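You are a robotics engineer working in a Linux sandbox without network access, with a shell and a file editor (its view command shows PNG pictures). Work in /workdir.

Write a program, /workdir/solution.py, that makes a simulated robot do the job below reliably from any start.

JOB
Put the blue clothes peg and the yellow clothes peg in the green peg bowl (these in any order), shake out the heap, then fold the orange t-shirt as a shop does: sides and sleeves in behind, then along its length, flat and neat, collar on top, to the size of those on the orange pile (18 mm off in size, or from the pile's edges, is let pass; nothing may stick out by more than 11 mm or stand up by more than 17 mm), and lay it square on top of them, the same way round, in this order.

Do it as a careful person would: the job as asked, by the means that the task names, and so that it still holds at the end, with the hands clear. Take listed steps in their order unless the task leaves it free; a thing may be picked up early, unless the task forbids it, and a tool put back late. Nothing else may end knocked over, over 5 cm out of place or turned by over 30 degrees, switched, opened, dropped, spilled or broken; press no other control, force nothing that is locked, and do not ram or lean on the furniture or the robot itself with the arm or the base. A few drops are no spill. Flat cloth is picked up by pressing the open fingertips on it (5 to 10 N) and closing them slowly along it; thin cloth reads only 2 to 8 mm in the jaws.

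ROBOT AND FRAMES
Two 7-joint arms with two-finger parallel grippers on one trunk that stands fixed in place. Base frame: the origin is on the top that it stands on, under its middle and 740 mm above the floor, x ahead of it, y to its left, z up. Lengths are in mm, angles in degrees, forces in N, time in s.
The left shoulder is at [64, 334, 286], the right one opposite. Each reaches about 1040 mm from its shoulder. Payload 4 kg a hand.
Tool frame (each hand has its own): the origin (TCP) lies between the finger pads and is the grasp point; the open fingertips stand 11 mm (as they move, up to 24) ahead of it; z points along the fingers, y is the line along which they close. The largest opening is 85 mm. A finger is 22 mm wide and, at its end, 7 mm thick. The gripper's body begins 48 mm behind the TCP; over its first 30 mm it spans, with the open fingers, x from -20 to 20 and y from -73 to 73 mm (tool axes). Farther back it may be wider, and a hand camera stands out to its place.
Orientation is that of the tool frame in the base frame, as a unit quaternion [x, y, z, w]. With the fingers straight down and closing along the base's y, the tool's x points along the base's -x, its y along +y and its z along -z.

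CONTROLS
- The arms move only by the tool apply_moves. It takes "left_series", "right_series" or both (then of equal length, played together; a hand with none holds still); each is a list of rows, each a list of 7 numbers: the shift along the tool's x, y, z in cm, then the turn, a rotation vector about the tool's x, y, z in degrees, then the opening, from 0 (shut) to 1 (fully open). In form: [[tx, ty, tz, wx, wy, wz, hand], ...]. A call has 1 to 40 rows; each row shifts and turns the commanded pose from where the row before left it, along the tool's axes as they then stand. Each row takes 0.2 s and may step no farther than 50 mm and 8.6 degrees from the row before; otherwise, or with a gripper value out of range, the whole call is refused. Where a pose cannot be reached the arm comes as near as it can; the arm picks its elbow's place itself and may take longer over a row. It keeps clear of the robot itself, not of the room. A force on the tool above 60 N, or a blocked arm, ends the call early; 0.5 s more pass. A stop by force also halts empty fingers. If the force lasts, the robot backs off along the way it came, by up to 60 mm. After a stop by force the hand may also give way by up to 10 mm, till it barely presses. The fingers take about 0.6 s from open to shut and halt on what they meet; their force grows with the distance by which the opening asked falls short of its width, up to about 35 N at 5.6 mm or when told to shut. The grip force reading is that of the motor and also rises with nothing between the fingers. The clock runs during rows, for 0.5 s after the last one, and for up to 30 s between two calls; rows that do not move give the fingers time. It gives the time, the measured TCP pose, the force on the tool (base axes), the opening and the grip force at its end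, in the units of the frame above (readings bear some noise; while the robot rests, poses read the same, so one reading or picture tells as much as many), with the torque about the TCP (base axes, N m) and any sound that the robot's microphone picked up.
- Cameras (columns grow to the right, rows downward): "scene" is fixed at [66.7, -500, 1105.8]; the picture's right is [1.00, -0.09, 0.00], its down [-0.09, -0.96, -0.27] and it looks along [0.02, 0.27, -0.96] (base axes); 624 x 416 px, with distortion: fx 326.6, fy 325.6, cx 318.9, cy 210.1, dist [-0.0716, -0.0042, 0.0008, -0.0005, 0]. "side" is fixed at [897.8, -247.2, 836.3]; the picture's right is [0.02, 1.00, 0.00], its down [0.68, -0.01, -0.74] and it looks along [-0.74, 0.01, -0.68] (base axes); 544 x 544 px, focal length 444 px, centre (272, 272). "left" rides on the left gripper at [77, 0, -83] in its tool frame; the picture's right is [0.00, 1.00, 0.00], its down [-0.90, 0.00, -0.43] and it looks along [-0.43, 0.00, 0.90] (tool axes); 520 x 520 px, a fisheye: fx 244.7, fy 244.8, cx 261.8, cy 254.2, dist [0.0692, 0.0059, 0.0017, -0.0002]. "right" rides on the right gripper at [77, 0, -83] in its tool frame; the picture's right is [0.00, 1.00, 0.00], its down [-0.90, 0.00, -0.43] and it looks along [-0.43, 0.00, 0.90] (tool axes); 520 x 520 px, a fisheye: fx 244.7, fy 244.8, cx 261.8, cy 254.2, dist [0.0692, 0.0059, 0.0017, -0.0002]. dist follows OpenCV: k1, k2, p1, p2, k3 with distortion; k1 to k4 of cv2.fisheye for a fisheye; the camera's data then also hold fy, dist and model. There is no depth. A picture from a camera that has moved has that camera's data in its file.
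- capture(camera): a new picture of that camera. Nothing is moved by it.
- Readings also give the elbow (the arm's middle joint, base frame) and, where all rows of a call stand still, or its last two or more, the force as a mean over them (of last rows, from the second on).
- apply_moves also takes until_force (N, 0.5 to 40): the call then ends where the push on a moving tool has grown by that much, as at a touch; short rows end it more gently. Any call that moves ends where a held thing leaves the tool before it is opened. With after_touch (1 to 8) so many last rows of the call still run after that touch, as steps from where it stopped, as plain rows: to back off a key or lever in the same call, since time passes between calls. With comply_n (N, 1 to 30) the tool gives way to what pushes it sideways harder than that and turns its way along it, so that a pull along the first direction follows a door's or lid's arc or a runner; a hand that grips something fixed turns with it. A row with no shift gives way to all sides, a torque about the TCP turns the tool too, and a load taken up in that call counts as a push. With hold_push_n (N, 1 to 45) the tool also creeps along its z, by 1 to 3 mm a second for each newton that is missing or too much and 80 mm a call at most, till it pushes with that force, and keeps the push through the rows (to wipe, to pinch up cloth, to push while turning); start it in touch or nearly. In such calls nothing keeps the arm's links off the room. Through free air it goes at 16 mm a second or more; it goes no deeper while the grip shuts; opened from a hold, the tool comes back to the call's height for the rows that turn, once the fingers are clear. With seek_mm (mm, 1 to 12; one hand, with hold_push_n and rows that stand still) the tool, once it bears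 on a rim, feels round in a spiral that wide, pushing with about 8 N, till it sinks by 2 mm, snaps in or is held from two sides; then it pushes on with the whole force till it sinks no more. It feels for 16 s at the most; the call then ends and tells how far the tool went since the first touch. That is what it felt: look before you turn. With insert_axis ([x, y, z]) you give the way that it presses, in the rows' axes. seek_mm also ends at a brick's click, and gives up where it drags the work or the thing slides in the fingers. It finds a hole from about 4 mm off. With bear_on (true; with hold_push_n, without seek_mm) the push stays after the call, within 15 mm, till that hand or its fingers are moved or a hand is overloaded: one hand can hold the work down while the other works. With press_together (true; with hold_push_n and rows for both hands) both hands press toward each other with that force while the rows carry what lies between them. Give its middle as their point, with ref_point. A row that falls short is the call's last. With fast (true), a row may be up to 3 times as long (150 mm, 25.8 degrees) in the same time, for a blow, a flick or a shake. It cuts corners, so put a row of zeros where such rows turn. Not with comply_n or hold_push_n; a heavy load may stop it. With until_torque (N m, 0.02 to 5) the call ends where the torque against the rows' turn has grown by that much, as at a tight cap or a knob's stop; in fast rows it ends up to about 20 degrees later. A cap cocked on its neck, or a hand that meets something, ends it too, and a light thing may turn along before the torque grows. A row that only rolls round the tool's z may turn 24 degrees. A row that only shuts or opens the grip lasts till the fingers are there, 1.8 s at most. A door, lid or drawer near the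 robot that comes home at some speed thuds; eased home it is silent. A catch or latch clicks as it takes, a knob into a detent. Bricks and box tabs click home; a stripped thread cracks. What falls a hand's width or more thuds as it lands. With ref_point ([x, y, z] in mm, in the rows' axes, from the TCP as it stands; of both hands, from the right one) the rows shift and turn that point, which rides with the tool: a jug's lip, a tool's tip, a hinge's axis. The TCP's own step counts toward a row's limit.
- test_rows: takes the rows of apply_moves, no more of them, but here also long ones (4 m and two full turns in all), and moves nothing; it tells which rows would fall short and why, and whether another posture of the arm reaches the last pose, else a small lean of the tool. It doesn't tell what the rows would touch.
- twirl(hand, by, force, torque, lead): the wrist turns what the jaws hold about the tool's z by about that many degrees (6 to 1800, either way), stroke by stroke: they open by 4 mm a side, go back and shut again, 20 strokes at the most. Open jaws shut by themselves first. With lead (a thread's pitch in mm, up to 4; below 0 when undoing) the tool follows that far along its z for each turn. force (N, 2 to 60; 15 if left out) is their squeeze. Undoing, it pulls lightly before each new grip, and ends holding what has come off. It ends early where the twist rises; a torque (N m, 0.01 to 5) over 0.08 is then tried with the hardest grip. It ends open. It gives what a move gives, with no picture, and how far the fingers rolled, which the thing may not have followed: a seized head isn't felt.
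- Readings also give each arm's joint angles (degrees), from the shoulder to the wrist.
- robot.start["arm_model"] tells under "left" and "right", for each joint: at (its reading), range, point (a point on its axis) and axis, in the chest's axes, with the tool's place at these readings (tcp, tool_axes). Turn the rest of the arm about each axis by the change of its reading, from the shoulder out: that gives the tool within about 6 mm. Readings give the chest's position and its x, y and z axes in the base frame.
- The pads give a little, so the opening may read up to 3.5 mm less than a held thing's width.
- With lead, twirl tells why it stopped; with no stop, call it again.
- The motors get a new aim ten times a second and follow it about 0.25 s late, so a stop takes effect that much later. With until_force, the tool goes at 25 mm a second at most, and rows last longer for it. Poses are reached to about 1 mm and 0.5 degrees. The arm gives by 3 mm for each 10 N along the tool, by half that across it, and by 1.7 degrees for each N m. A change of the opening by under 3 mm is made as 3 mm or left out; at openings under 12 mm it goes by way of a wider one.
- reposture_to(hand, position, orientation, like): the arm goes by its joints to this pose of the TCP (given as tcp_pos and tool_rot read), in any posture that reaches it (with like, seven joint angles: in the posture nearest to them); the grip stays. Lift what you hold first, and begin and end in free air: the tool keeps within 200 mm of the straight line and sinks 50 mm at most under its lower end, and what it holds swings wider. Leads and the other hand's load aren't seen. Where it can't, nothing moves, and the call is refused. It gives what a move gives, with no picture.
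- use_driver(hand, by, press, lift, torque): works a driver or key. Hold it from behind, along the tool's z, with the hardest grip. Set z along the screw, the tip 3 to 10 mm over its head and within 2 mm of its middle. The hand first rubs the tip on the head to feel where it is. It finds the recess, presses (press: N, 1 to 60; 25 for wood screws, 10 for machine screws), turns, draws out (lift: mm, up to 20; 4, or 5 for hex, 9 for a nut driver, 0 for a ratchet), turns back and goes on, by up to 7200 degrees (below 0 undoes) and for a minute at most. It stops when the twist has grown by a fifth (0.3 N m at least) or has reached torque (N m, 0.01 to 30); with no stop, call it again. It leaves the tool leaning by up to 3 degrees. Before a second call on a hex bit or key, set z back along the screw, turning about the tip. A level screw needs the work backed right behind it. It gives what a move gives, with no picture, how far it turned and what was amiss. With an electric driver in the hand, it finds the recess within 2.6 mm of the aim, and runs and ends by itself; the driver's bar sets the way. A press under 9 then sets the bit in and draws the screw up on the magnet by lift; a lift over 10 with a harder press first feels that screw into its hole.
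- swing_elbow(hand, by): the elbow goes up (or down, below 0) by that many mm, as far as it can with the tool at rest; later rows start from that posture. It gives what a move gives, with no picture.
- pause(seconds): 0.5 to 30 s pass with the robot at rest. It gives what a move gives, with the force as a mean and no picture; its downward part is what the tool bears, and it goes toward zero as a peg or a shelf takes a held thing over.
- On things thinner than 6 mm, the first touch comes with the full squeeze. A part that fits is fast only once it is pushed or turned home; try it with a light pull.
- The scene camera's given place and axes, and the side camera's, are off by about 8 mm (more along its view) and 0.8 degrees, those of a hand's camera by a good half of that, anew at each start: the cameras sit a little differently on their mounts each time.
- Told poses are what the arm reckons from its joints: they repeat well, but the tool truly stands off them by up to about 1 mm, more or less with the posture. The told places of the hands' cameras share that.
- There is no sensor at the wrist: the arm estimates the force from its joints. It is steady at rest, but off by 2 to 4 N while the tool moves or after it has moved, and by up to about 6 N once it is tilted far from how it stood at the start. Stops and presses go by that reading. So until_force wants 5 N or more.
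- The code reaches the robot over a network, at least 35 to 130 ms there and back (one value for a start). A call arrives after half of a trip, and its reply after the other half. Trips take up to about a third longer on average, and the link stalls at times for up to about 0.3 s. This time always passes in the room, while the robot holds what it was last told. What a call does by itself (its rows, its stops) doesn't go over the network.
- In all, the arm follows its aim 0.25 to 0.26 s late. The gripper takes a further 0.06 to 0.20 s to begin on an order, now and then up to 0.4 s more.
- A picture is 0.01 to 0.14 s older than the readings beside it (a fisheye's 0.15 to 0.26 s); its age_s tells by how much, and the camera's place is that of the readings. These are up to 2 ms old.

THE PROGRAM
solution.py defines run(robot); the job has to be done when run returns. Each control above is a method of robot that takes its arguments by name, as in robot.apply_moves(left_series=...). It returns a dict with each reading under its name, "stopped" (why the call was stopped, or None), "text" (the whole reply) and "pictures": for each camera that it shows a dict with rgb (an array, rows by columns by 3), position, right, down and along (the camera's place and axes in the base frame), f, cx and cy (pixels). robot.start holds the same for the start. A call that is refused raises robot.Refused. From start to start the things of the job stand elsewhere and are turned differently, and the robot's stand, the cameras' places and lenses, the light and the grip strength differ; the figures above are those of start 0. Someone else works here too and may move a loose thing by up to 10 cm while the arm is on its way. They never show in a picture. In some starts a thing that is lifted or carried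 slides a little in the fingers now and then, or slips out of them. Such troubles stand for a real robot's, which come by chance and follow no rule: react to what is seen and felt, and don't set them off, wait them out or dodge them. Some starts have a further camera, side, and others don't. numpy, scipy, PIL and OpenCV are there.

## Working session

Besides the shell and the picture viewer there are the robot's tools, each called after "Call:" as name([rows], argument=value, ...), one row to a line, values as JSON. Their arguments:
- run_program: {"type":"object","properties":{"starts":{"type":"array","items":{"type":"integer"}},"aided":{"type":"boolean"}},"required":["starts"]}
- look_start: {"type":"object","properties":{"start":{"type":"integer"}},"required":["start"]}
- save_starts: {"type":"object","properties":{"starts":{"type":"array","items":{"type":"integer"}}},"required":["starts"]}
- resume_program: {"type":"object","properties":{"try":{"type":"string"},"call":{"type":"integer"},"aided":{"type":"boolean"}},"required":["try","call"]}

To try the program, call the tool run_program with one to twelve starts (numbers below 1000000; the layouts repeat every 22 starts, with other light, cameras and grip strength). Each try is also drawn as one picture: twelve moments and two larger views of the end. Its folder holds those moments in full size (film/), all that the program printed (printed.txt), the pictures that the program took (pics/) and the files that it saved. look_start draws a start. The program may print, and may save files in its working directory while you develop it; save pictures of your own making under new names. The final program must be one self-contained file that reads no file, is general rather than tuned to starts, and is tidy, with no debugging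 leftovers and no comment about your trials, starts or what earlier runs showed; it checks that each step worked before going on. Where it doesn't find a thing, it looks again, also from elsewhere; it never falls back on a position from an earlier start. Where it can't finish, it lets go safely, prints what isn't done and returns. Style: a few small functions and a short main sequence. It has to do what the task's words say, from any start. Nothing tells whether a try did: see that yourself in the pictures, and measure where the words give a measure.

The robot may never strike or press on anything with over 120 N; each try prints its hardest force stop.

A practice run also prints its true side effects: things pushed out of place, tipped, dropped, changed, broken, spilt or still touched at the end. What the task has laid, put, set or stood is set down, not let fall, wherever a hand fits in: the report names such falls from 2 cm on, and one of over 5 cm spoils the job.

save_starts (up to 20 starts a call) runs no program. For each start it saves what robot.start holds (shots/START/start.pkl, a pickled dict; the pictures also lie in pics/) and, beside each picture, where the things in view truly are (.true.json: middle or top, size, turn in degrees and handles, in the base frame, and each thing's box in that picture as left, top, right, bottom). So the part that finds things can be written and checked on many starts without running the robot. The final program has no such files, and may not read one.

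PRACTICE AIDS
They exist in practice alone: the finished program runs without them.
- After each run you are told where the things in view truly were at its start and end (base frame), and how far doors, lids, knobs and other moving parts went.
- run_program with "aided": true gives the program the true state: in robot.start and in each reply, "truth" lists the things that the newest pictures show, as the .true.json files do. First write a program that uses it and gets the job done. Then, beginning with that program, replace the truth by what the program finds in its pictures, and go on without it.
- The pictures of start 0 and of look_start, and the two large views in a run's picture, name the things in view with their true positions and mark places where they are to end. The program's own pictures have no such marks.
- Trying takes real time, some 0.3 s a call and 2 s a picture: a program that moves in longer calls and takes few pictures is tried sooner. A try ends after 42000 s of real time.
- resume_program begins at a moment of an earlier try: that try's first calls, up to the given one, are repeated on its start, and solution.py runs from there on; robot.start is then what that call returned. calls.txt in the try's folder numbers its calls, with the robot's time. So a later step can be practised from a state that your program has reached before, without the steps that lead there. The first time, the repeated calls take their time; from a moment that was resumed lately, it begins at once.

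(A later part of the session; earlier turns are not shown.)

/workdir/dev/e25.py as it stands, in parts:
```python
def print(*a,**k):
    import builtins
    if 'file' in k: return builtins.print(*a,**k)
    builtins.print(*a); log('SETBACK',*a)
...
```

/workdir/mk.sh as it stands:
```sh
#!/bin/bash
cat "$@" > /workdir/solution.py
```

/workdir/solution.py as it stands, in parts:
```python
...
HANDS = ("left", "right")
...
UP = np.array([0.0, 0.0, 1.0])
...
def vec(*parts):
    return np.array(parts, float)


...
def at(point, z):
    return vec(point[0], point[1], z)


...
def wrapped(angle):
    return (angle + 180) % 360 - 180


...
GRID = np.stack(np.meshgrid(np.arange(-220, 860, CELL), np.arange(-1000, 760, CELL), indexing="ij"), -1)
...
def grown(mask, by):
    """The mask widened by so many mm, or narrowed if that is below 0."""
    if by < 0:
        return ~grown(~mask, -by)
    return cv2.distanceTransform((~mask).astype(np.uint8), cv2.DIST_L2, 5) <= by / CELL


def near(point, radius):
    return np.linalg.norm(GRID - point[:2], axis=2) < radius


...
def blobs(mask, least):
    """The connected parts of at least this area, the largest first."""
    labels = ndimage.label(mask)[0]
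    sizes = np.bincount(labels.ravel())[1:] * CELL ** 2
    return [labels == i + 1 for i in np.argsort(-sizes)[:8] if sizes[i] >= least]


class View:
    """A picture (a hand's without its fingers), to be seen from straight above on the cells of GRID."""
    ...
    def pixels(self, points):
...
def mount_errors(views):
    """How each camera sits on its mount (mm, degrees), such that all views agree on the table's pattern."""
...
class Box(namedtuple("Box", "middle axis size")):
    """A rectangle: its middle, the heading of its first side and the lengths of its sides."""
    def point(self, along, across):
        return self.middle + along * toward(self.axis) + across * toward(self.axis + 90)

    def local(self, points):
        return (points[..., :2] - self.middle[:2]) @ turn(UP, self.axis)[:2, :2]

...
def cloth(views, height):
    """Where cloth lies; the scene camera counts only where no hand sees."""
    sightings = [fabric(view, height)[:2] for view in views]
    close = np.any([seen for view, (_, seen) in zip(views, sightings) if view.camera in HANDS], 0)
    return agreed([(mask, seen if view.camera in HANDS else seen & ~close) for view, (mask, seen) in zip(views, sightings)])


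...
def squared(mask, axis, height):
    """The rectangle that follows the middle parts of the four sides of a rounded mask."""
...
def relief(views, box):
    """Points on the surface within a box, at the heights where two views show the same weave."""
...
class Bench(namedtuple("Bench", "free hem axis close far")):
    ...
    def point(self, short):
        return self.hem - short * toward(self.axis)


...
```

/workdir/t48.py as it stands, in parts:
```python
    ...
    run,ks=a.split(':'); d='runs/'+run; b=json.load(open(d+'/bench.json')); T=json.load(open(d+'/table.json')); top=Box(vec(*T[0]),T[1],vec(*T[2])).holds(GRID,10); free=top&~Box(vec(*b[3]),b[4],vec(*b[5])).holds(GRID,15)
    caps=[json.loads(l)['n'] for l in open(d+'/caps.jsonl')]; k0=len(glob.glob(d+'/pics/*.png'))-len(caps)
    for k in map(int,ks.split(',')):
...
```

View /workdir/runs/089_start302/film.png

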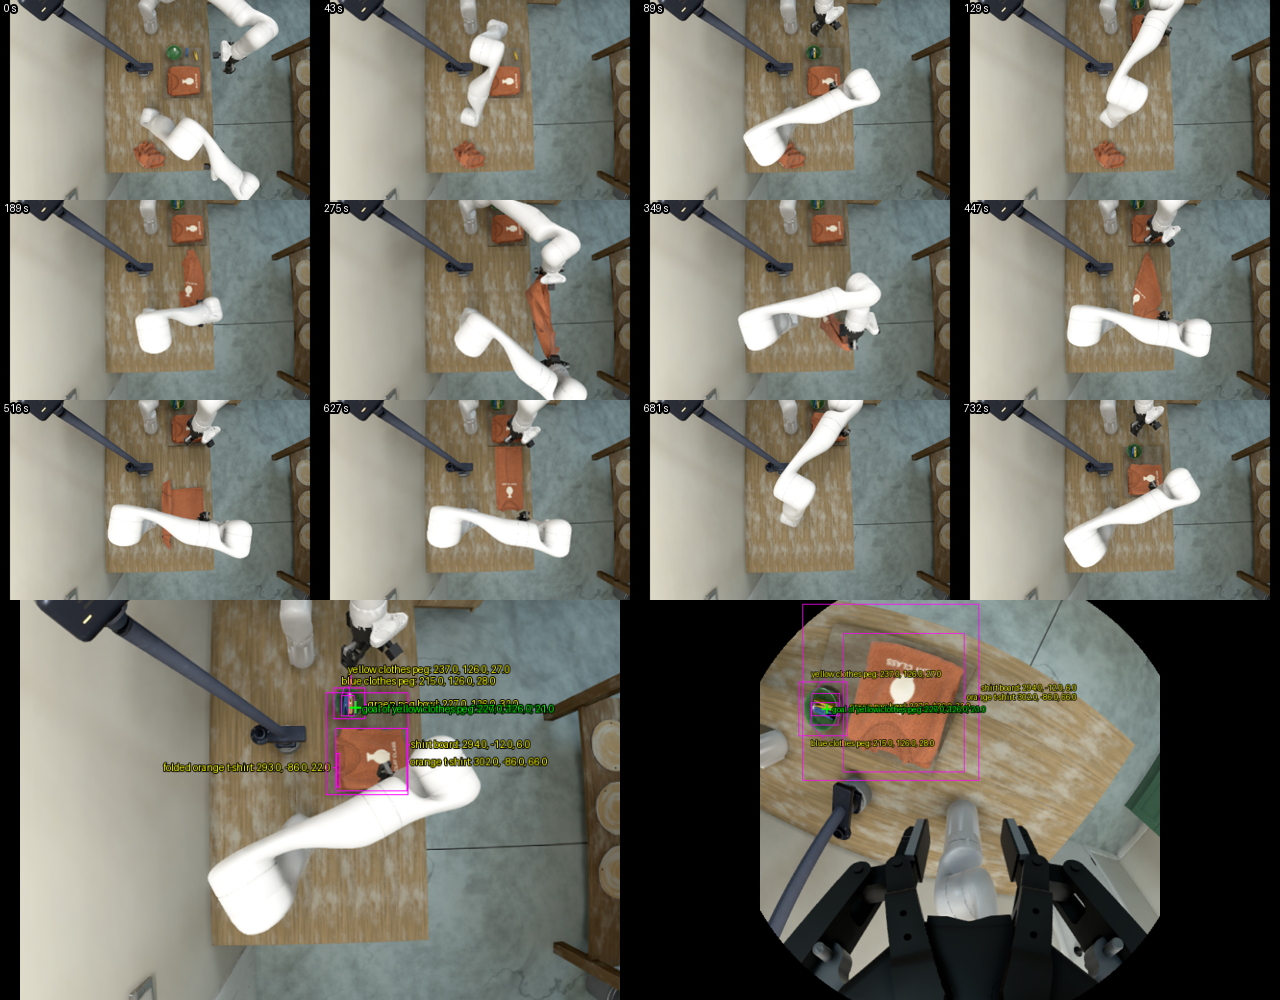

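```bash
cd /workdir && ls runs/089_start302/pics | head -24; cat runs/089_start302/pics/438_left.json; echo; sed -n 1,60p t31.py; tail -12 runs/089_start302/calls.txt
```

```text
000_left.json
000_left.png
000_right.json
000_right.png
000_scene.json
000_scene.png
000_side.json
000_side.png
005_left.json
005_left.png
006_right.json
006_right.png
007_scene.json
007_scene.png
012_left.json
012_left.png
013_right.json
013_right.png
014_scene.json
014_scene.png
019_right.json
019_right.png
029_right.json
029_right.png
{"position": [283.4, 62.4, 496.7], "right": [-0.7674, -0.6412, 0.0016], "down": [-0.6196, 0.7422, 0.2551], "along": [-0.1648, 0.1949, -0.9669], "f": 244.7, "cx": 261.8, "cy": 254.2, "fy": 244.8, "dist": [0.0692, 0.0059, 0.0017, -0.0002], "model": "fisheye", "age_s": 0.187}
import sys; A=sys.argv[1:]; sys.argv=sys.argv[:1]
exec(open('/workdir/t30.py').read())
EL=[]
_put=Mock.put
def put(s,h,q):
    _put(s,h,q)
    if W: EL.append((s.rig.chain[h].place(q)[2][0,3]-W[0][0])@W[0][1]+ELBOW)
Mock.put=put; W=[]
def t(name,f,*a):
    ROOMS.clear(); EL.clear()
    try: f(*a); print(name,'%.2f/%d'%((ROOMS or [9])[-1],min(EL[1:],default=0)),end='; ')
    except Setback as x: print(name,'FAIL',ROOMS[-1:],x,end='; ')
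for run in A:
    rig,e,bench,pile=setup(run); W[:]=rig.walls; print('==',run)
    see=lambda:e.look({"left": bench.point(150), "right": bench.point(520)})
    t('round',e.look_round); t('aside',rig.stand_aside,'right'); t('see',see); t('round',e.look_round)
    for d,k in ((0,0),(-3,15),(3,-15)):
        flat=Box(bench.point(216)+k*toward(bench.axis+90),bench.axis+180+d,vec(475,348))
        t('see',see); t('tuck',tuck,rig,flat,95); t('see',see); t('tuck',tuck,rig,flat._replace(size=vec(485,348)),-95); t('see',see)
        t('pile',e.look_at,pile.middle); t('lay',lay_on_pile,rig,flat._replace(size=vec(490,203)),pile); t('pile',e.look_at,pile.middle); print()
387 713.0 s apply_moves
388 714.9 s apply_moves
389 716.3 s apply_moves
390 719.1 s apply_moves
391 721.5 s apply_moves
392 722.9 s apply_moves
393 729.8 s reposture_to
394 730.6 s apply_moves
395 731.6 s pause
396 731.7 s capture
397 731.8 s capture
398 731.9 s capture
```

```bash
cd /workdir && cat > t60.py <<'EOF'
import sys, json, glob, os
from PIL import Image
exec(open('/workdir/solution.py').read())
def load(p, mounts):
    d=json.load(open(p[:-4]+'.json')); d={k:(np.array(v) if isinstance(v,list) else v) for k,v in d.items()}
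    d['rgb']=np.array(Image.open(p).convert('RGB'))
    body=np.array([[60,y,z,58] for y in (330,-330) for z in range(20,320,55)]+[[0,0,50,85]],float)
    return View(d,p[:-4].split('_')[-1],mounts,body)
tiles=[]
for arg in sys.argv[2:]:
    name,x,y,a=arg.split(','); run=glob.glob(f'runs/*_start{name}')[-1]
    mounts={c:np.zeros(6) for c in HANDS+('scene',)}
    ps=sorted((p for p in glob.glob(run+'/pics/*.png') if 'left' in p or 'right' in p),key=lambda p:int(os.path.basename(p).split('_')[0]))
    mounts.update(mount_errors([load(p,mounts) for p in ps[:6]]))
    views=[load(p,mounts) for p in ps[-2:]]
    pile=Box(vec(float(x),float(y),53),float(a)-90,vec(244,215))
    mask=blobs(cloth(views,67)&near(pile.middle,250),0)[0]; mask=grown(grown(mask,-3),3)
    sq=squared(mask,pile.axis,67); pl=pile.local(GRID[mask])
    out=(np.abs(sq.local(GRID[mask]))-sq.size/2).max(0)
    s=relief(views,sq._replace(middle=at(sq.middle,53),size=sq.size-30))
    print(name,'size',sq.size.round(),'extent',np.ptp(pl,axis=0).round(),'turn %.1f'%wrapped(sq.axis-pile.axis),'edges',(pl.max(0)-pile.size/2).round(),(-pl.min(0)-pile.size/2).round(),'out',out.round(),'z',np.percentile(s[:,2],[50,99]).round())
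    u,v=np.meshgrid(np.arange(-190,190,1.),np.arange(-160,270,1.)[::-1])
    for view in views:
        im=cv2.remap(view.rgb,*view.pixels(pile.point(u[...,None],v[...,None])+20*UP),cv2.INTER_CUBIC).clip(0,255).astype(np.uint8)
        cv2.rectangle(im,(190-122,270-107),(190+122,270+107),(0,255,255),1); cv2.putText(im,name,(5,20),0,0.6,(255,255,0),2); tiles.append(im)
while len(tiles)%4: tiles.append(tiles[0]*0)
Image.fromarray(np.vstack([np.hstack(tiles[i:i+4]) for i in range(0,len(tiles),4)])).save(sys.argv[1])
EOF
./py t60.py e089.png 302,299,-80,91 303,385,-94,96 304,377,-147,93 305,339,-192,97 306,323,-226,90 307,340,-102,91
```

```text
302 size [239. 212.] extent [246. 218.] turn 0.6 edges [-1. -3.] [2. 6.] out [5. 4.] z [78. 88.]
303 size [238. 220.] extent [247. 232.] turn -1.3 edges [-2.  9.] [6. 8.] out [6. 7.] z [77. 89.]
304 size [239. 214.] extent [249. 222.] turn 1.8 edges [3. 1.] [2. 6.] out [6. 4.] z [77. 86.]
305 size [240. 213.] extent [248. 217.] turn -1.4 edges [2. 3.] [ 2. -0.] out [5. 3.] z [76. 84.]
306 size [239. 216.] extent [244. 230.] turn -0.1 edges [1. 4.] [-1. 10.] out [4. 9.] z [77. 83.]
307 size [239. 216.] extent [245. 224.] turn -0.0 edges [0. 2.] [1. 7.] out [4. 6.] z [77. 86.]
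```

View /workdir/e089.png

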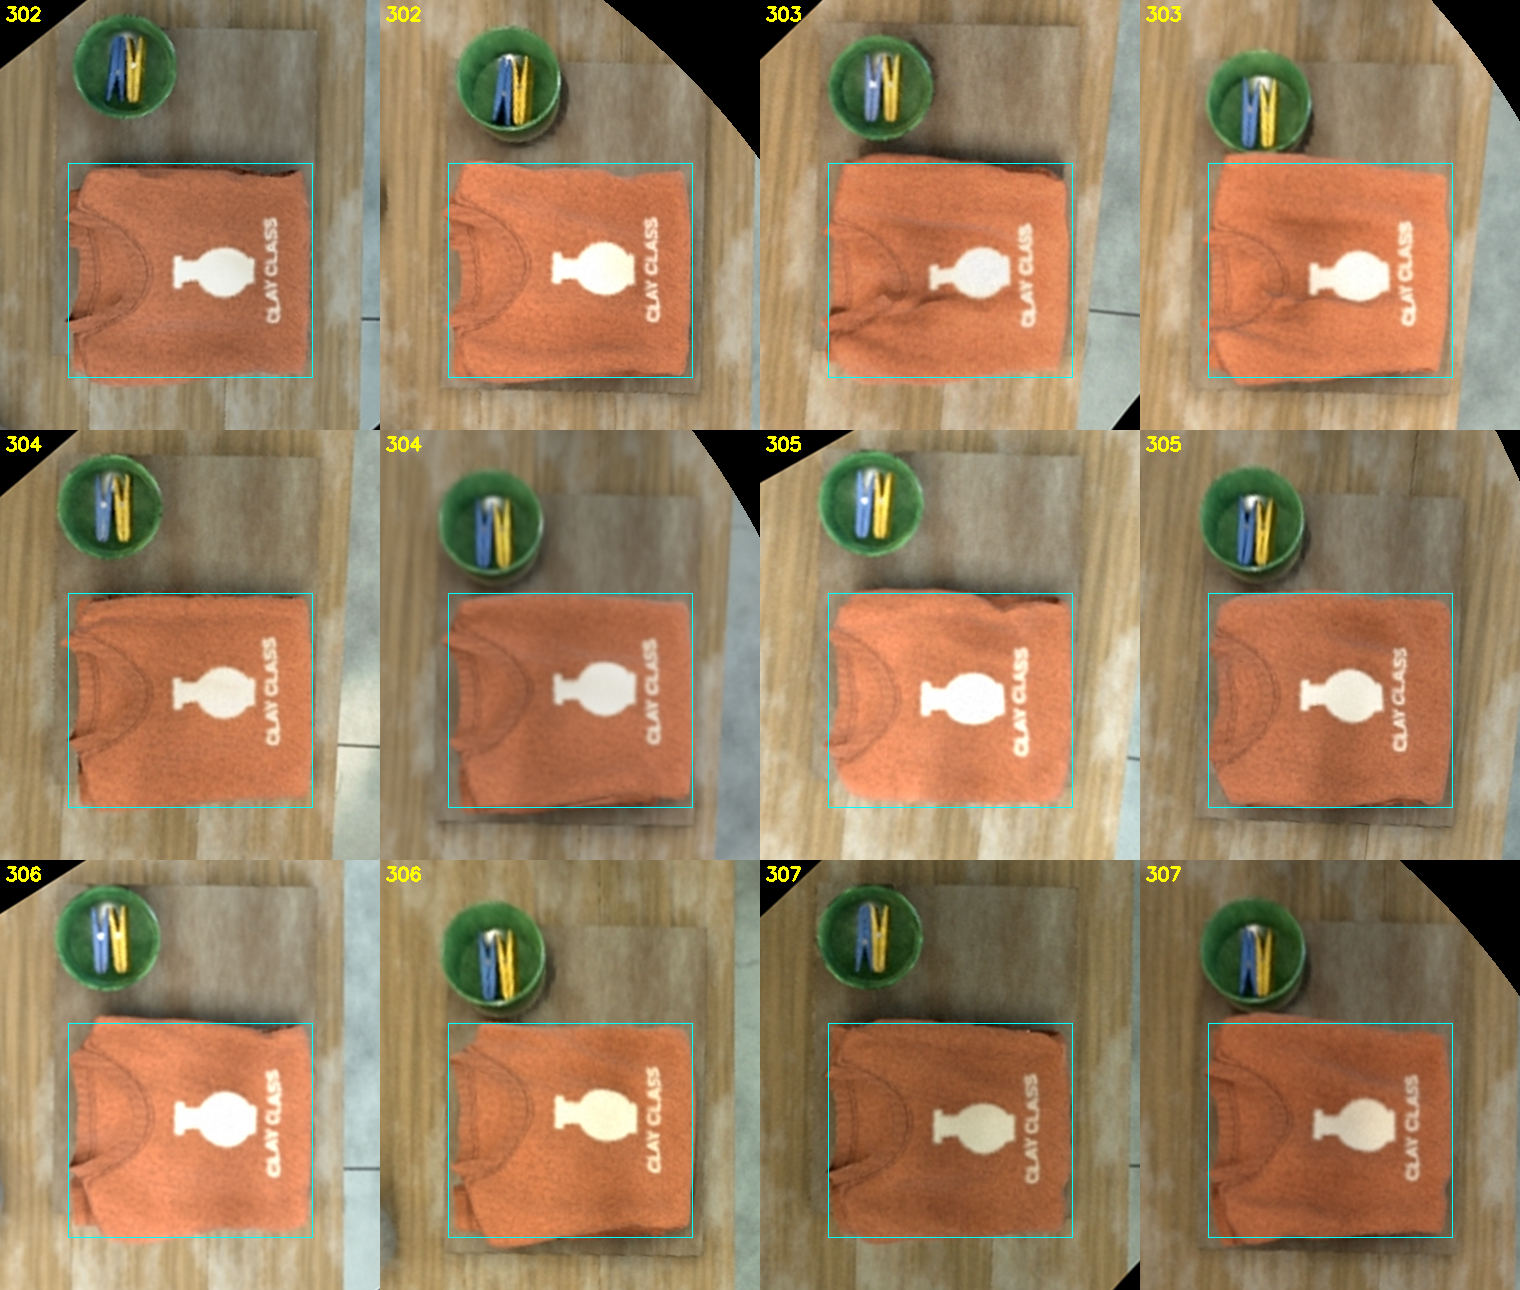

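Call:
run_program(starts=[300,301,308,309,310,311,312,313,314,315,316,317], aided=false)

```text
start 300: the program ran to its end; ended at 739 s after 385 calls; force stops 0; side effects: none; picture: runs/090_start300/film.png
truly, at the start (base frame, mm): blue clothes peg middle [244.0, 76.0, 20.0], turned -144.0 degrees; green peg bowl middle [142.0, 63.0, 32.0], turned 93.0 degrees; yellow clothes peg middle [322.0, 72.0, 20.0], turned 105.0 degrees; orange t-shirt middle [35.0, -627.0, 35.0], its own corners (two of the hem, then the upper outer ends) [[114.0, -616.0, 2.0], [44.0, -650.0, 1.0], [-2.0, -533.0, 1.0], [109.0, -686.0, 3.0]], the middle of its top edge [-67.0, -596.0, 2.0], 18% lying open; folded orange t-shirt middle [237.0, -125.0, 43.0], turned 94.0 degrees; shirt board middle [228.0, -58.0, 6.0], turned 93.0 degrees; folded orange t-shirt middle [232.0, -131.0, 22.0], turned 91.0 degrees
truly, at the end (base frame, mm): blue clothes peg middle [136.0, 60.0, 28.0], turned -86.0 degrees; green peg bowl middle [150.0, 62.0, 32.0], turned 93.0 degrees; yellow clothes peg middle [162.0, 63.0, 28.0], turned 94.0 degrees; orange t-shirt middle [259.0, -138.0, 68.0], its own corners (two of the hem, then the upper outer ends) [[129.0, -207.0, 69.0], [165.0, -105.0, 63.0], [214.0, -162.0, 78.0], [188.0, -121.0, 60.0]], the middle of its top edge [138.0, -135.0, 56.0], 27% lying open; folded orange t-shirt middle [248.0, -125.0, 43.0], turned 94.0 degrees; folded orange t-shirt middle [243.0, -132.0, 22.0], turned 92.0 degrees; shirt board middle [239.0, -58.0, 6.0], turned 93.0 degrees

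start 301: the program ran to its end; ended at 429 s after 235 calls; force stops 0; side effects: none; picture: runs/090_start301/film.png
truly, at the start (base frame, mm): blue clothes peg middle [198.0, 257.0, 20.0], turned 124.0 degrees; green peg bowl middle [115.0, 170.0, 32.0], turned 136.0 degrees; yellow clothes peg middle [240.0, 300.0, 20.0], turned 148.0 degrees; orange t-shirt middle [589.0, -372.0, 35.0], its own corners (two of the hem, then the upper outer ends) [[633.0, -306.0, 2.0], [611.0, -382.0, 2.0], [494.0, -336.0, 1.0], [681.0, -357.0, 3.0]], the middle of its top edge [497.0, -427.0, 2.0], 18% lying open; folded orange t-shirt middle [313.0, 98.0, 43.0], turned 137.0 degrees; folded orange t-shirt middle [313.0, 90.0, 22.0], turned 135.0 degrees; shirt board middle [261.0, 141.0, 6.0], turned 136.0 degrees
truly, at the end (base frame, mm): blue clothes peg middle [109.0, 169.0, 26.0], turned -86.0 degrees; green peg bowl middle [115.0, 170.0, 32.0], turned 136.0 degrees; yellow clothes peg middle [127.0, 172.0, 28.0], turned 94.0 degrees; orange t-shirt middle [313.0, 100.0, 67.0], its own corners (two of the hem, then the upper outer ends) [[273.0, -7.0, 64.0], [197.0, 35.0, 65.0], [286.0, 50.0, 76.0], [294.0, 36.0, 59.0]], the middle of its top edge [233.0, 23.0, 69.0], 28% lying open; folded orange t-shirt middle [313.0, 99.0, 43.0], turned 137.0 degrees; folded orange t-shirt middle [314.0, 90.0, 22.0], turned 135.0 degrees; shirt board middle [261.0, 141.0, 6.0], turned 136.0 degrees

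start 308: the program ran to its end; ended at 2153 s after 1105 calls; force stops 0; side effects: none; picture: runs/090_start308/film.png
truly, at the start (base frame, mm): blue clothes peg middle [331.0, 47.0, 20.0], turned 81.0 degrees; green peg bowl middle [211.0, 41.0, 32.0], turned 93.0 degrees; yellow clothes peg middle [391.0, 51.0, 20.0], turned 105.0 degrees; orange t-shirt middle [16.0, -687.0, 35.0], its own corners (two of the hem, then the upper outer ends) [[95.0, -693.0, 2.0], [18.0, -711.0, 2.0], [0.0, -587.0, 1.0], [75.0, -760.0, 3.0]], the middle of its top edge [-77.0, -634.0, 2.0], 18% lying open; folded orange t-shirt middle [308.0, -146.0, 43.0], turned 94.0 degrees; shirt board middle [298.0, -80.0, 6.0], turned 93.0 degrees; folded orange t-shirt middle [302.0, -153.0, 22.0], turned 92.0 degrees
truly, at the end (base frame, mm): blue clothes peg middle [199.0, 38.0, 28.0], turned 92.0 degrees; green peg bowl middle [212.0, 38.0, 32.0], turned 94.0 degrees; yellow clothes peg middle [222.0, 38.0, 27.0], turned 94.0 degrees; orange t-shirt middle [318.0, -154.0, 65.0], its own corners (two of the hem, then the upper outer ends) [[205.0, -231.0, 68.0], [198.0, -112.0, 67.0], [280.0, -198.0, 75.0], [258.0, -184.0, 59.0]], the middle of its top edge [203.0, -154.0, 63.0], 28% lying open; folded orange t-shirt middle [313.0, -148.0, 43.0], turned 95.0 degrees; folded orange t-shirt middle [308.0, -155.0, 22.0], turned 92.0 degrees; shirt board middle [303.0, -82.0, 6.0], turned 94.0 degrees
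truly, parts that move: light switch rocker turns from -7 (shut) to 7 (open) degrees: 7 at the start, 7 to 7 on the way, 7 at the end
Folding anew: the sides have not folded in evenly
Folding anew: the sides have not folded in evenly

start 309: the program ran to its end; ended at 1068 s after 586 calls; force stops 0; side effects: none; picture: runs/090_start309/film.png
truly, at the start (base frame, mm): blue clothes peg middle [301.0, 111.0, 20.0], turned 87.0 degrees; green peg bowl middle [183.0, 93.0, 32.0], turned 99.0 degrees; yellow clothes peg middle [361.0, 120.0, 20.0], turned 111.0 degrees; orange t-shirt middle [154.0, -597.0, 35.0], its own corners (two of the hem, then the upper outer ends) [[229.0, -625.0, 2.0], [150.0, -621.0, 2.0], [166.0, -497.0, 1.0], [191.0, -684.0, 3.0]], the middle of its top edge [79.0, -521.0, 2.0], 18% lying open; folded orange t-shirt middle [296.0, -84.0, 43.0], turned 100.0 degrees; folded orange t-shirt middle [291.0, -92.0, 22.0], turned 97.0 degrees; shirt board middle [280.0, -19.0, 6.0], turned 99.0 degrees
truly, at the end (base frame, mm): blue clothes peg middle [183.0, 93.0, 28.0], turned 96.0 degrees; green peg bowl middle [195.0, 94.0, 32.0], turned 98.0 degrees; yellow clothes peg middle [203.0, 95.0, 27.0], turned 95.0 degrees; orange t-shirt middle [317.0, -85.0, 66.0], its own corners (two of the hem, then the upper outer ends) [[210.0, -154.0, 61.0], [190.0, -59.0, 67.0], [276.0, -127.0, 68.0], [273.0, -83.0, 77.0]], the middle of its top edge [200.0, -100.0, 64.0], 28% lying open; folded orange t-shirt middle [307.0, -83.0, 43.0], turned 100.0 degrees; folded orange t-shirt middle [303.0, -90.0, 22.0], turned 97.0 degrees; shirt board middle [292.0, -18.0, 6.0], turned 98.0 degrees
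Folding anew: a side has not folded in neatly

start 310: the program ran to its end; ended at 1097 s after 612 calls; force stops 0; side effects: none; picture: runs/090_start310/film.png
truly, at the start (base frame, mm): blue clothes peg middle [363.0, 19.0, 20.0], turned 83.0 degrees; green peg bowl middle [260.0, 7.0, 32.0], turned -84.0 degrees; yellow clothes peg middle [423.0, 24.0, 20.0], turned 107.0 degrees; orange t-shirt middle [141.0, -650.0, 35.0], its own corners (two of the hem, then the upper outer ends) [[221.0, -653.0, 2.0], [144.0, -674.0, 2.0], [121.0, -551.0, 1.0], [203.0, -721.0, 3.0]], the middle of its top edge [46.0, -601.0, 2.0], 18% lying open; folded orange t-shirt middle [344.0, -175.0, 43.0], turned 96.0 degrees; shirt board middle [333.0, -109.0, 6.0], turned 95.0 degrees; folded orange t-shirt middle [339.0, -182.0, 22.0], turned 93.0 degrees
truly, at the end (base frame, mm): blue clothes peg middle [246.0, 4.0, 27.0], turned 93.0 degrees; green peg bowl middle [257.0, 4.0, 32.0], turned -84.0 degrees; yellow clothes peg middle [270.0, 5.0, 28.0], turned 89.0 degrees; orange t-shirt middle [352.0, -178.0, 65.0], its own corners (two of the hem, then the upper outer ends) [[242.0, -228.0, 65.0], [232.0, -133.0, 61.0], [290.0, -206.0, 75.0], [309.0, -171.0, 59.0]], the middle of its top edge [237.0, -196.0, 62.0], 28% lying open; folded orange t-shirt middle [343.0, -179.0, 43.0], turned 96.0 degrees; folded orange t-shirt middle [337.0, -185.0, 22.0], turned 93.0 degrees; shirt board middle [331.0, -112.0, 6.0], turned 95.0 degrees
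Taking the peg anew: the yellow peg is not in the jaws
Folding anew: the shirt does not lie neatly on the pile

start 311: the program ran to its end; ended at 466 s after 260 calls; force stops 0; side effects: none; picture: runs/090_start311/film.png
truly, at the start (base frame, mm): blue clothes peg middle [390.0, 4.0, 20.0], turned 75.0 degrees; green peg bowl middle [271.0, 10.0, 32.0], turned 87.0 degrees; yellow clothes peg middle [469.0, 14.0, 20.0], turned 67.0 degrees; orange t-shirt middle [88.0, -721.0, 35.0], its own corners (two of the hem, then the upper outer ends) [[162.0, -751.0, 2.0], [83.0, -745.0, 2.0], [103.0, -621.0, 1.0], [122.0, -809.0, 3.0]], the middle of its top edge [16.0, -643.0, 2.0], 18% lying open; folded orange t-shirt middle [346.0, -186.0, 43.0], turned 88.0 degrees; shirt board middle [344.0, -118.0, 6.0], turned 87.0 degrees; folded orange t-shirt middle [340.0, -192.0, 22.0], turned 86.0 degrees
truly, at the end (base frame, mm): blue clothes peg middle [249.0, 10.0, 28.0], turned 88.0 degrees; green peg bowl middle [261.0, 9.0, 32.0], turned 89.0 degrees; yellow clothes peg middle [272.0, 9.0, 27.0], turned 92.0 degrees; orange t-shirt middle [349.0, -189.0, 67.0], its own corners (two of the hem, then the upper outer ends) [[223.0, -253.0, 65.0], [234.0, -151.0, 71.0], [318.0, -234.0, 78.0], [288.0, -224.0, 59.0]], the middle of its top edge [229.0, -168.0, 66.0], 28% lying open; folded orange t-shirt middle [342.0, -187.0, 43.0], turned 89.0 degrees; folded orange t-shirt middle [337.0, -193.0, 22.0], turned 86.0 degrees; shirt board middle [340.0, -120.0, 6.0], turned 87.0 degrees

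start 312: the program ran to its end; ended at 507 s after 286 calls; force stops 0; side effects: none; picture: runs/090_start312/film.png
truly, at the start (base frame, mm): blue clothes peg middle [375.0, 100.0, 20.0], turned 78.0 degrees; green peg bowl middle [255.0, 100.0, 32.0], turned 90.0 degrees; yellow clothes peg middle [438.0, 124.0, 20.0], turned -43.0 degrees; orange t-shirt middle [84.0, -629.0, 35.0], its own corners (two of the hem, then the upper outer ends) [[162.0, -648.0, 2.0], [83.0, -653.0, 2.0], [85.0, -528.0, 1.0], [130.0, -711.0, 3.0]], the middle of its top edge [1.0, -562.0, 2.0], 18% lying open; folded orange t-shirt middle [340.0, -92.0, 43.0], turned 91.0 degrees; folded orange t-shirt middle [335.0, -98.0, 22.0], turned 89.0 degrees; shirt board middle [335.0, -25.0, 6.0], turned 90.0 degrees
truly, at the end (base frame, mm): blue clothes peg middle [236.0, 100.0, 28.0], turned 91.0 degrees; green peg bowl middle [247.0, 100.0, 32.0], turned 92.0 degrees; yellow clothes peg middle [258.0, 100.0, 27.0], turned -90.0 degrees; orange t-shirt middle [343.0, -96.0, 66.0], its own corners (two of the hem, then the upper outer ends) [[219.0, -163.0, 64.0], [224.0, -57.0, 62.0], [319.0, -133.0, 74.0], [283.0, -112.0, 58.0]], the middle of its top edge [223.0, -78.0, 60.0], 28% lying open; folded orange t-shirt middle [337.0, -92.0, 43.0], turned 91.0 degrees; folded orange t-shirt middle [331.0, -99.0, 22.0], turned 89.0 degrees; shirt board middle [331.0, -25.0, 6.0], turned 90.0 degrees
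truly, parts that move: light switch rocker turns from -7 (shut) to 7 (open) degrees: 7 at the start, 7 to 7 on the way, 7 at the end

start 313: the program ran to its end; ended at 484 s after 266 calls; force stops 0; side effects: none; picture: runs/090_start313/film.png
truly, at the start (base frame, mm): blue clothes peg middle [330.0, -58.0, 20.0], turned 93.0 degrees; green peg bowl middle [218.0, -47.0, 32.0], turned 88.0 degrees; yellow clothes peg middle [398.0, -53.0, 20.0], turned 100.0 degrees; orange t-shirt middle [48.0, -755.0, 35.0], its own corners (two of the hem, then the upper outer ends) [[121.0, -786.0, 2.0], [43.0, -778.0, 2.0], [64.0, -655.0, 1.0], [81.0, -843.0, 3.0]], the middle of its top edge [-24.0, -676.0, 2.0], 18% lying open; folded orange t-shirt middle [297.0, -242.0, 43.0], turned 89.0 degrees; folded orange t-shirt middle [291.0, -248.0, 22.0], turned 87.0 degrees; shirt board middle [294.0, -175.0, 6.0], turned 88.0 degrees
truly, at the end (base frame, mm): blue clothes peg middle [205.0, -48.0, 28.0], turned 89.0 degrees; green peg bowl middle [216.0, -48.0, 32.0], turned 90.0 degrees; yellow clothes peg middle [227.0, -48.0, 27.0], turned 93.0 degrees; orange t-shirt middle [308.0, -245.0, 67.0], its own corners (two of the hem, then the upper outer ends) [[176.0, -304.0, 62.0], [194.0, -220.0, 72.0], [261.0, -294.0, 68.0], [262.0, -243.0, 58.0]], the middle of its top edge [191.0, -230.0, 64.0], 26% lying open; folded orange t-shirt middle [300.0, -243.0, 43.0], turned 89.0 degrees; folded orange t-shirt middle [294.0, -249.0, 22.0], turned 87.0 degrees; shirt board middle [296.0, -176.0, 6.0], turned 88.0 degrees

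start 314: the program ran to its end; ended at 458 s after 260 calls; force stops 0; side effects: none; picture: runs/090_start314/film.png
truly, at the start (base frame, mm): blue clothes peg middle [406.0, 39.0, 20.0], turned 75.0 degrees; green peg bowl middle [286.0, 45.0, 32.0], turned 87.0 degrees; yellow clothes peg middle [481.0, 56.0, 20.0], turned 99.0 degrees; orange t-shirt middle [78.0, -630.0, 35.0], its own corners (two of the hem, then the upper outer ends) [[156.0, -613.0, 2.0], [88.0, -653.0, 2.0], [34.0, -540.0, 1.0], [156.0, -683.0, 3.0]], the middle of its top edge [-26.0, -607.0, 2.0], 18% lying open; folded orange t-shirt middle [363.0, -151.0, 43.0], turned 89.0 degrees; folded orange t-shirt middle [357.0, -157.0, 22.0], turned 86.0 degrees; shirt board middle [361.0, -84.0, 6.0], turned 87.0 degrees
truly, at the end (base frame, mm): blue clothes peg middle [262.0, 45.0, 28.0], turned 87.0 degrees; green peg bowl middle [274.0, 44.0, 32.0], turned 88.0 degrees; yellow clothes peg middle [285.0, 45.0, 27.0], turned 92.0 degrees; orange t-shirt middle [359.0, -154.0, 66.0], its own corners (two of the hem, then the upper outer ends) [[241.0, -199.0, 62.0], [236.0, -91.0, 63.0], [306.0, -164.0, 75.0], [305.0, -164.0, 59.0]], the middle of its top edge [241.0, -148.0, 56.0], 28% lying open; folded orange t-shirt middle [355.0, -153.0, 43.0], turned 88.0 degrees; folded orange t-shirt middle [349.0, -159.0, 22.0], turned 86.0 degrees; shirt board middle [352.0, -85.0, 6.0], turned 87.0 degrees
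Taking the peg anew: the yellow peg is not in the jaws

start 315: the program ran to its end; ended at 628 s after 330 calls; force stops 0; side effects: none; picture: runs/090_start315/film.png
truly, at the start (base frame, mm): blue clothes peg middle [318.0, 110.0, 20.0], turned 79.0 degrees; green peg bowl middle [223.0, 112.0, 32.0], turned -86.0 degrees; yellow clothes peg middle [390.0, 124.0, 20.0], turned 124.0 degrees; orange t-shirt middle [20.0, -582.0, 35.0], its own corners (two of the hem, then the upper outer ends) [[98.0, -599.0, 2.0], [19.0, -606.0, 2.0], [19.0, -481.0, 1.0], [68.0, -663.0, 3.0]], the middle of its top edge [-64.0, -517.0, 2.0], 18% lying open; folded orange t-shirt middle [286.0, -82.0, 43.0], turned 92.0 degrees; folded orange t-shirt middle [280.0, -89.0, 22.0], turned 89.0 degrees; shirt board middle [280.0, -15.0, 6.0], turned 91.0 degrees
truly, at the end (base frame, mm): blue clothes peg middle [210.0, 111.0, 28.0], turned 94.0 degrees; green peg bowl middle [223.0, 112.0, 32.0], turned -84.0 degrees; yellow clothes peg middle [232.0, 113.0, 27.0], turned 97.0 degrees; orange t-shirt middle [300.0, -83.0, 67.0], its own corners (two of the hem, then the upper outer ends) [[178.0, -158.0, 60.0], [191.0, -46.0, 74.0], [245.0, -129.0, 71.0], [264.0, -118.0, 59.0]], the middle of its top edge [186.0, -70.0, 61.0], 27% lying open; folded orange t-shirt middle [292.0, -82.0, 43.0], turned 92.0 degrees; folded orange t-shirt middle [286.0, -88.0, 22.0], turned 90.0 degrees; shirt board middle [285.0, -15.0, 6.0], turned 91.0 degrees

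start 316: the program ran to its end; ended at 710 s after 391 calls; force stops 0; side effects: none; picture: runs/090_start316/film.png
truly, at the start (base frame, mm): blue clothes peg middle [328.0, 59.0, 20.0], turned 84.0 degrees; green peg bowl middle [209.0, 46.0, 32.0], turned 96.0 degrees; yellow clothes peg middle [388.0, 65.0, 20.0], turned 108.0 degrees; orange t-shirt middle [159.0, -631.0, 35.0], its own corners (two of the hem, then the upper outer ends) [[237.0, -616.0, 2.0], [168.0, -654.0, 2.0], [117.0, -540.0, 1.0], [235.0, -686.0, 3.0]], the middle of its top edge [55.0, -606.0, 2.0], 18% lying open; folded orange t-shirt middle [313.0, -136.0, 43.0], turned 97.0 degrees; folded orange t-shirt middle [308.0, -143.0, 22.0], turned 94.0 degrees; shirt board middle [301.0, -70.0, 6.0], turned 96.0 degrees
truly, at the end (base frame, mm): blue clothes peg middle [195.0, 46.0, 28.0], turned 93.0 degrees; green peg bowl middle [209.0, 46.0, 32.0], turned 96.0 degrees; yellow clothes peg middle [220.0, 47.0, 28.0], turned 95.0 degrees; orange t-shirt middle [326.0, -137.0, 67.0], its own corners (two of the hem, then the upper outer ends) [[215.0, -186.0, 69.0], [211.0, -109.0, 75.0], [278.0, -173.0, 70.0], [279.0, -149.0, 59.0]], the middle of its top edge [209.0, -150.0, 66.0], 27% lying open; folded orange t-shirt middle [315.0, -136.0, 43.0], turned 97.0 degrees; folded orange t-shirt middle [310.0, -143.0, 22.0], turned 95.0 degrees; shirt board middle [303.0, -70.0, 6.0], turned 96.0 degrees

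start 317: the program ran to its end; ended at 517 s after 302 calls; force stops 0; side effects: none; picture: runs/090_start317/film.png
truly, at the start (base frame, mm): blue clothes peg middle [359.0, 105.0, 20.0], turned 86.0 degrees; green peg bowl middle [231.0, 100.0, 32.0], turned -120.0 degrees; yellow clothes peg middle [419.0, 113.0, 20.0], turned 110.0 degrees; orange t-shirt middle [128.0, -570.0, 35.0], its own corners (two of the hem, then the upper outer ends) [[202.0, -601.0, 2.0], [123.0, -593.0, 2.0], [145.0, -470.0, 1.0], [161.0, -658.0, 3.0]], the middle of its top edge [58.0, -490.0, 2.0], 18% lying open; folded orange t-shirt middle [351.0, -90.0, 43.0], turned 99.0 degrees; folded orange t-shirt middle [346.0, -97.0, 22.0], turned 96.0 degrees; shirt board middle [337.0, -24.0, 6.0], turned 98.0 degrees
truly, at the end (base frame, mm): blue clothes peg middle [219.0, 110.0, 27.0], turned 92.0 degrees; green peg bowl middle [230.0, 110.0, 32.0], turned -118.0 degrees; yellow clothes peg middle [241.0, 111.0, 28.0], turned 95.0 degrees; orange t-shirt middle [362.0, -81.0, 66.0], its own corners (two of the hem, then the upper outer ends) [[245.0, -145.0, 64.0], [243.0, -63.0, 60.0], [339.0, -111.0, 80.0], [335.0, -129.0, 76.0]], the middle of its top edge [244.0, -85.0, 65.0], 28% lying open; folded orange t-shirt middle [356.0, -79.0, 43.0], turned 99.0 degrees; shirt board middle [341.0, -13.0, 6.0], turned 98.0 degrees; folded orange t-shirt middle [351.0, -86.0, 22.0], turned 97.0 degrees
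```

```bash
cd /workdir && cp solution.py solution_v1.py && ./py t60.py e090a.png 300,248,-125,94 301,313,99,137 308,313,-148,95 309,307,-83,100 310,343,-179,96 311,342,-187,89; ./py t60.py e090b.png 312,337,-92,91 313,300,-243,89 314,355,-153,88 315,292,-82,92 316,315,-136,97 317,356,-79,99
```

```text
300 size [238. 210.] extent [254. 218.] turn -2.1 edges [ 8. -6.] [2. 9.] out [10.  8.] z [83. 92.]
301 size [239. 210.] extent [252. 220.] turn 1.7 edges [0. 4.] [8. 0.] out [8. 7.] z [78. 84.]
308 size [237. 211.] extent [246. 223.] turn -1.0 edges [1. 4.] [1. 4.] out [8. 6.] z [78. 86.]
309 size [240. 215.] extent [253. 223.] turn 1.0 edges [6. 1.] [3. 7.] out [10.  4.] z [74. 82.]
310 size [239. 213.] extent [248. 224.] turn 0.3 edges [7. 5.] [-3.  4.] out [7. 6.] z [76. 84.]
311 size [241. 211.] extent [249. 220.] turn -0.2 edges [4. 2.] [1. 2.] out [7. 5.] z [80. 88.]
312 size [239. 209.] extent [247. 218.] turn -1.0 edges [2. 2.] [2. 1.] out [7. 6.] z [76. 82.]
313 size [239. 204.] extent [249. 208.] turn -0.5 edges [ 2. -2.] [ 3. -5.] out [9. 2.] z [78. 86.]
314 size [240. 216.] extent [252. 222.] turn 1.3 edges [3. 1.] [5. 5.] out [9. 2.] z [78. 86.]
315 size [236. 209.] extent [246. 217.] turn -1.2 edges [4. 4.] [-2. -2.] out [9. 4.] z [78. 86.]
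316 size [239. 208.] extent [248. 217.] turn -1.6 edges [5. 5.] [-1. -3.] out [7. 5.] z [78. 84.]
317 size [238. 215.] extent [246. 223.] turn -1.5 edges [1. 4.] [0. 4.] out [7. 3.] z [78. 86.]
```

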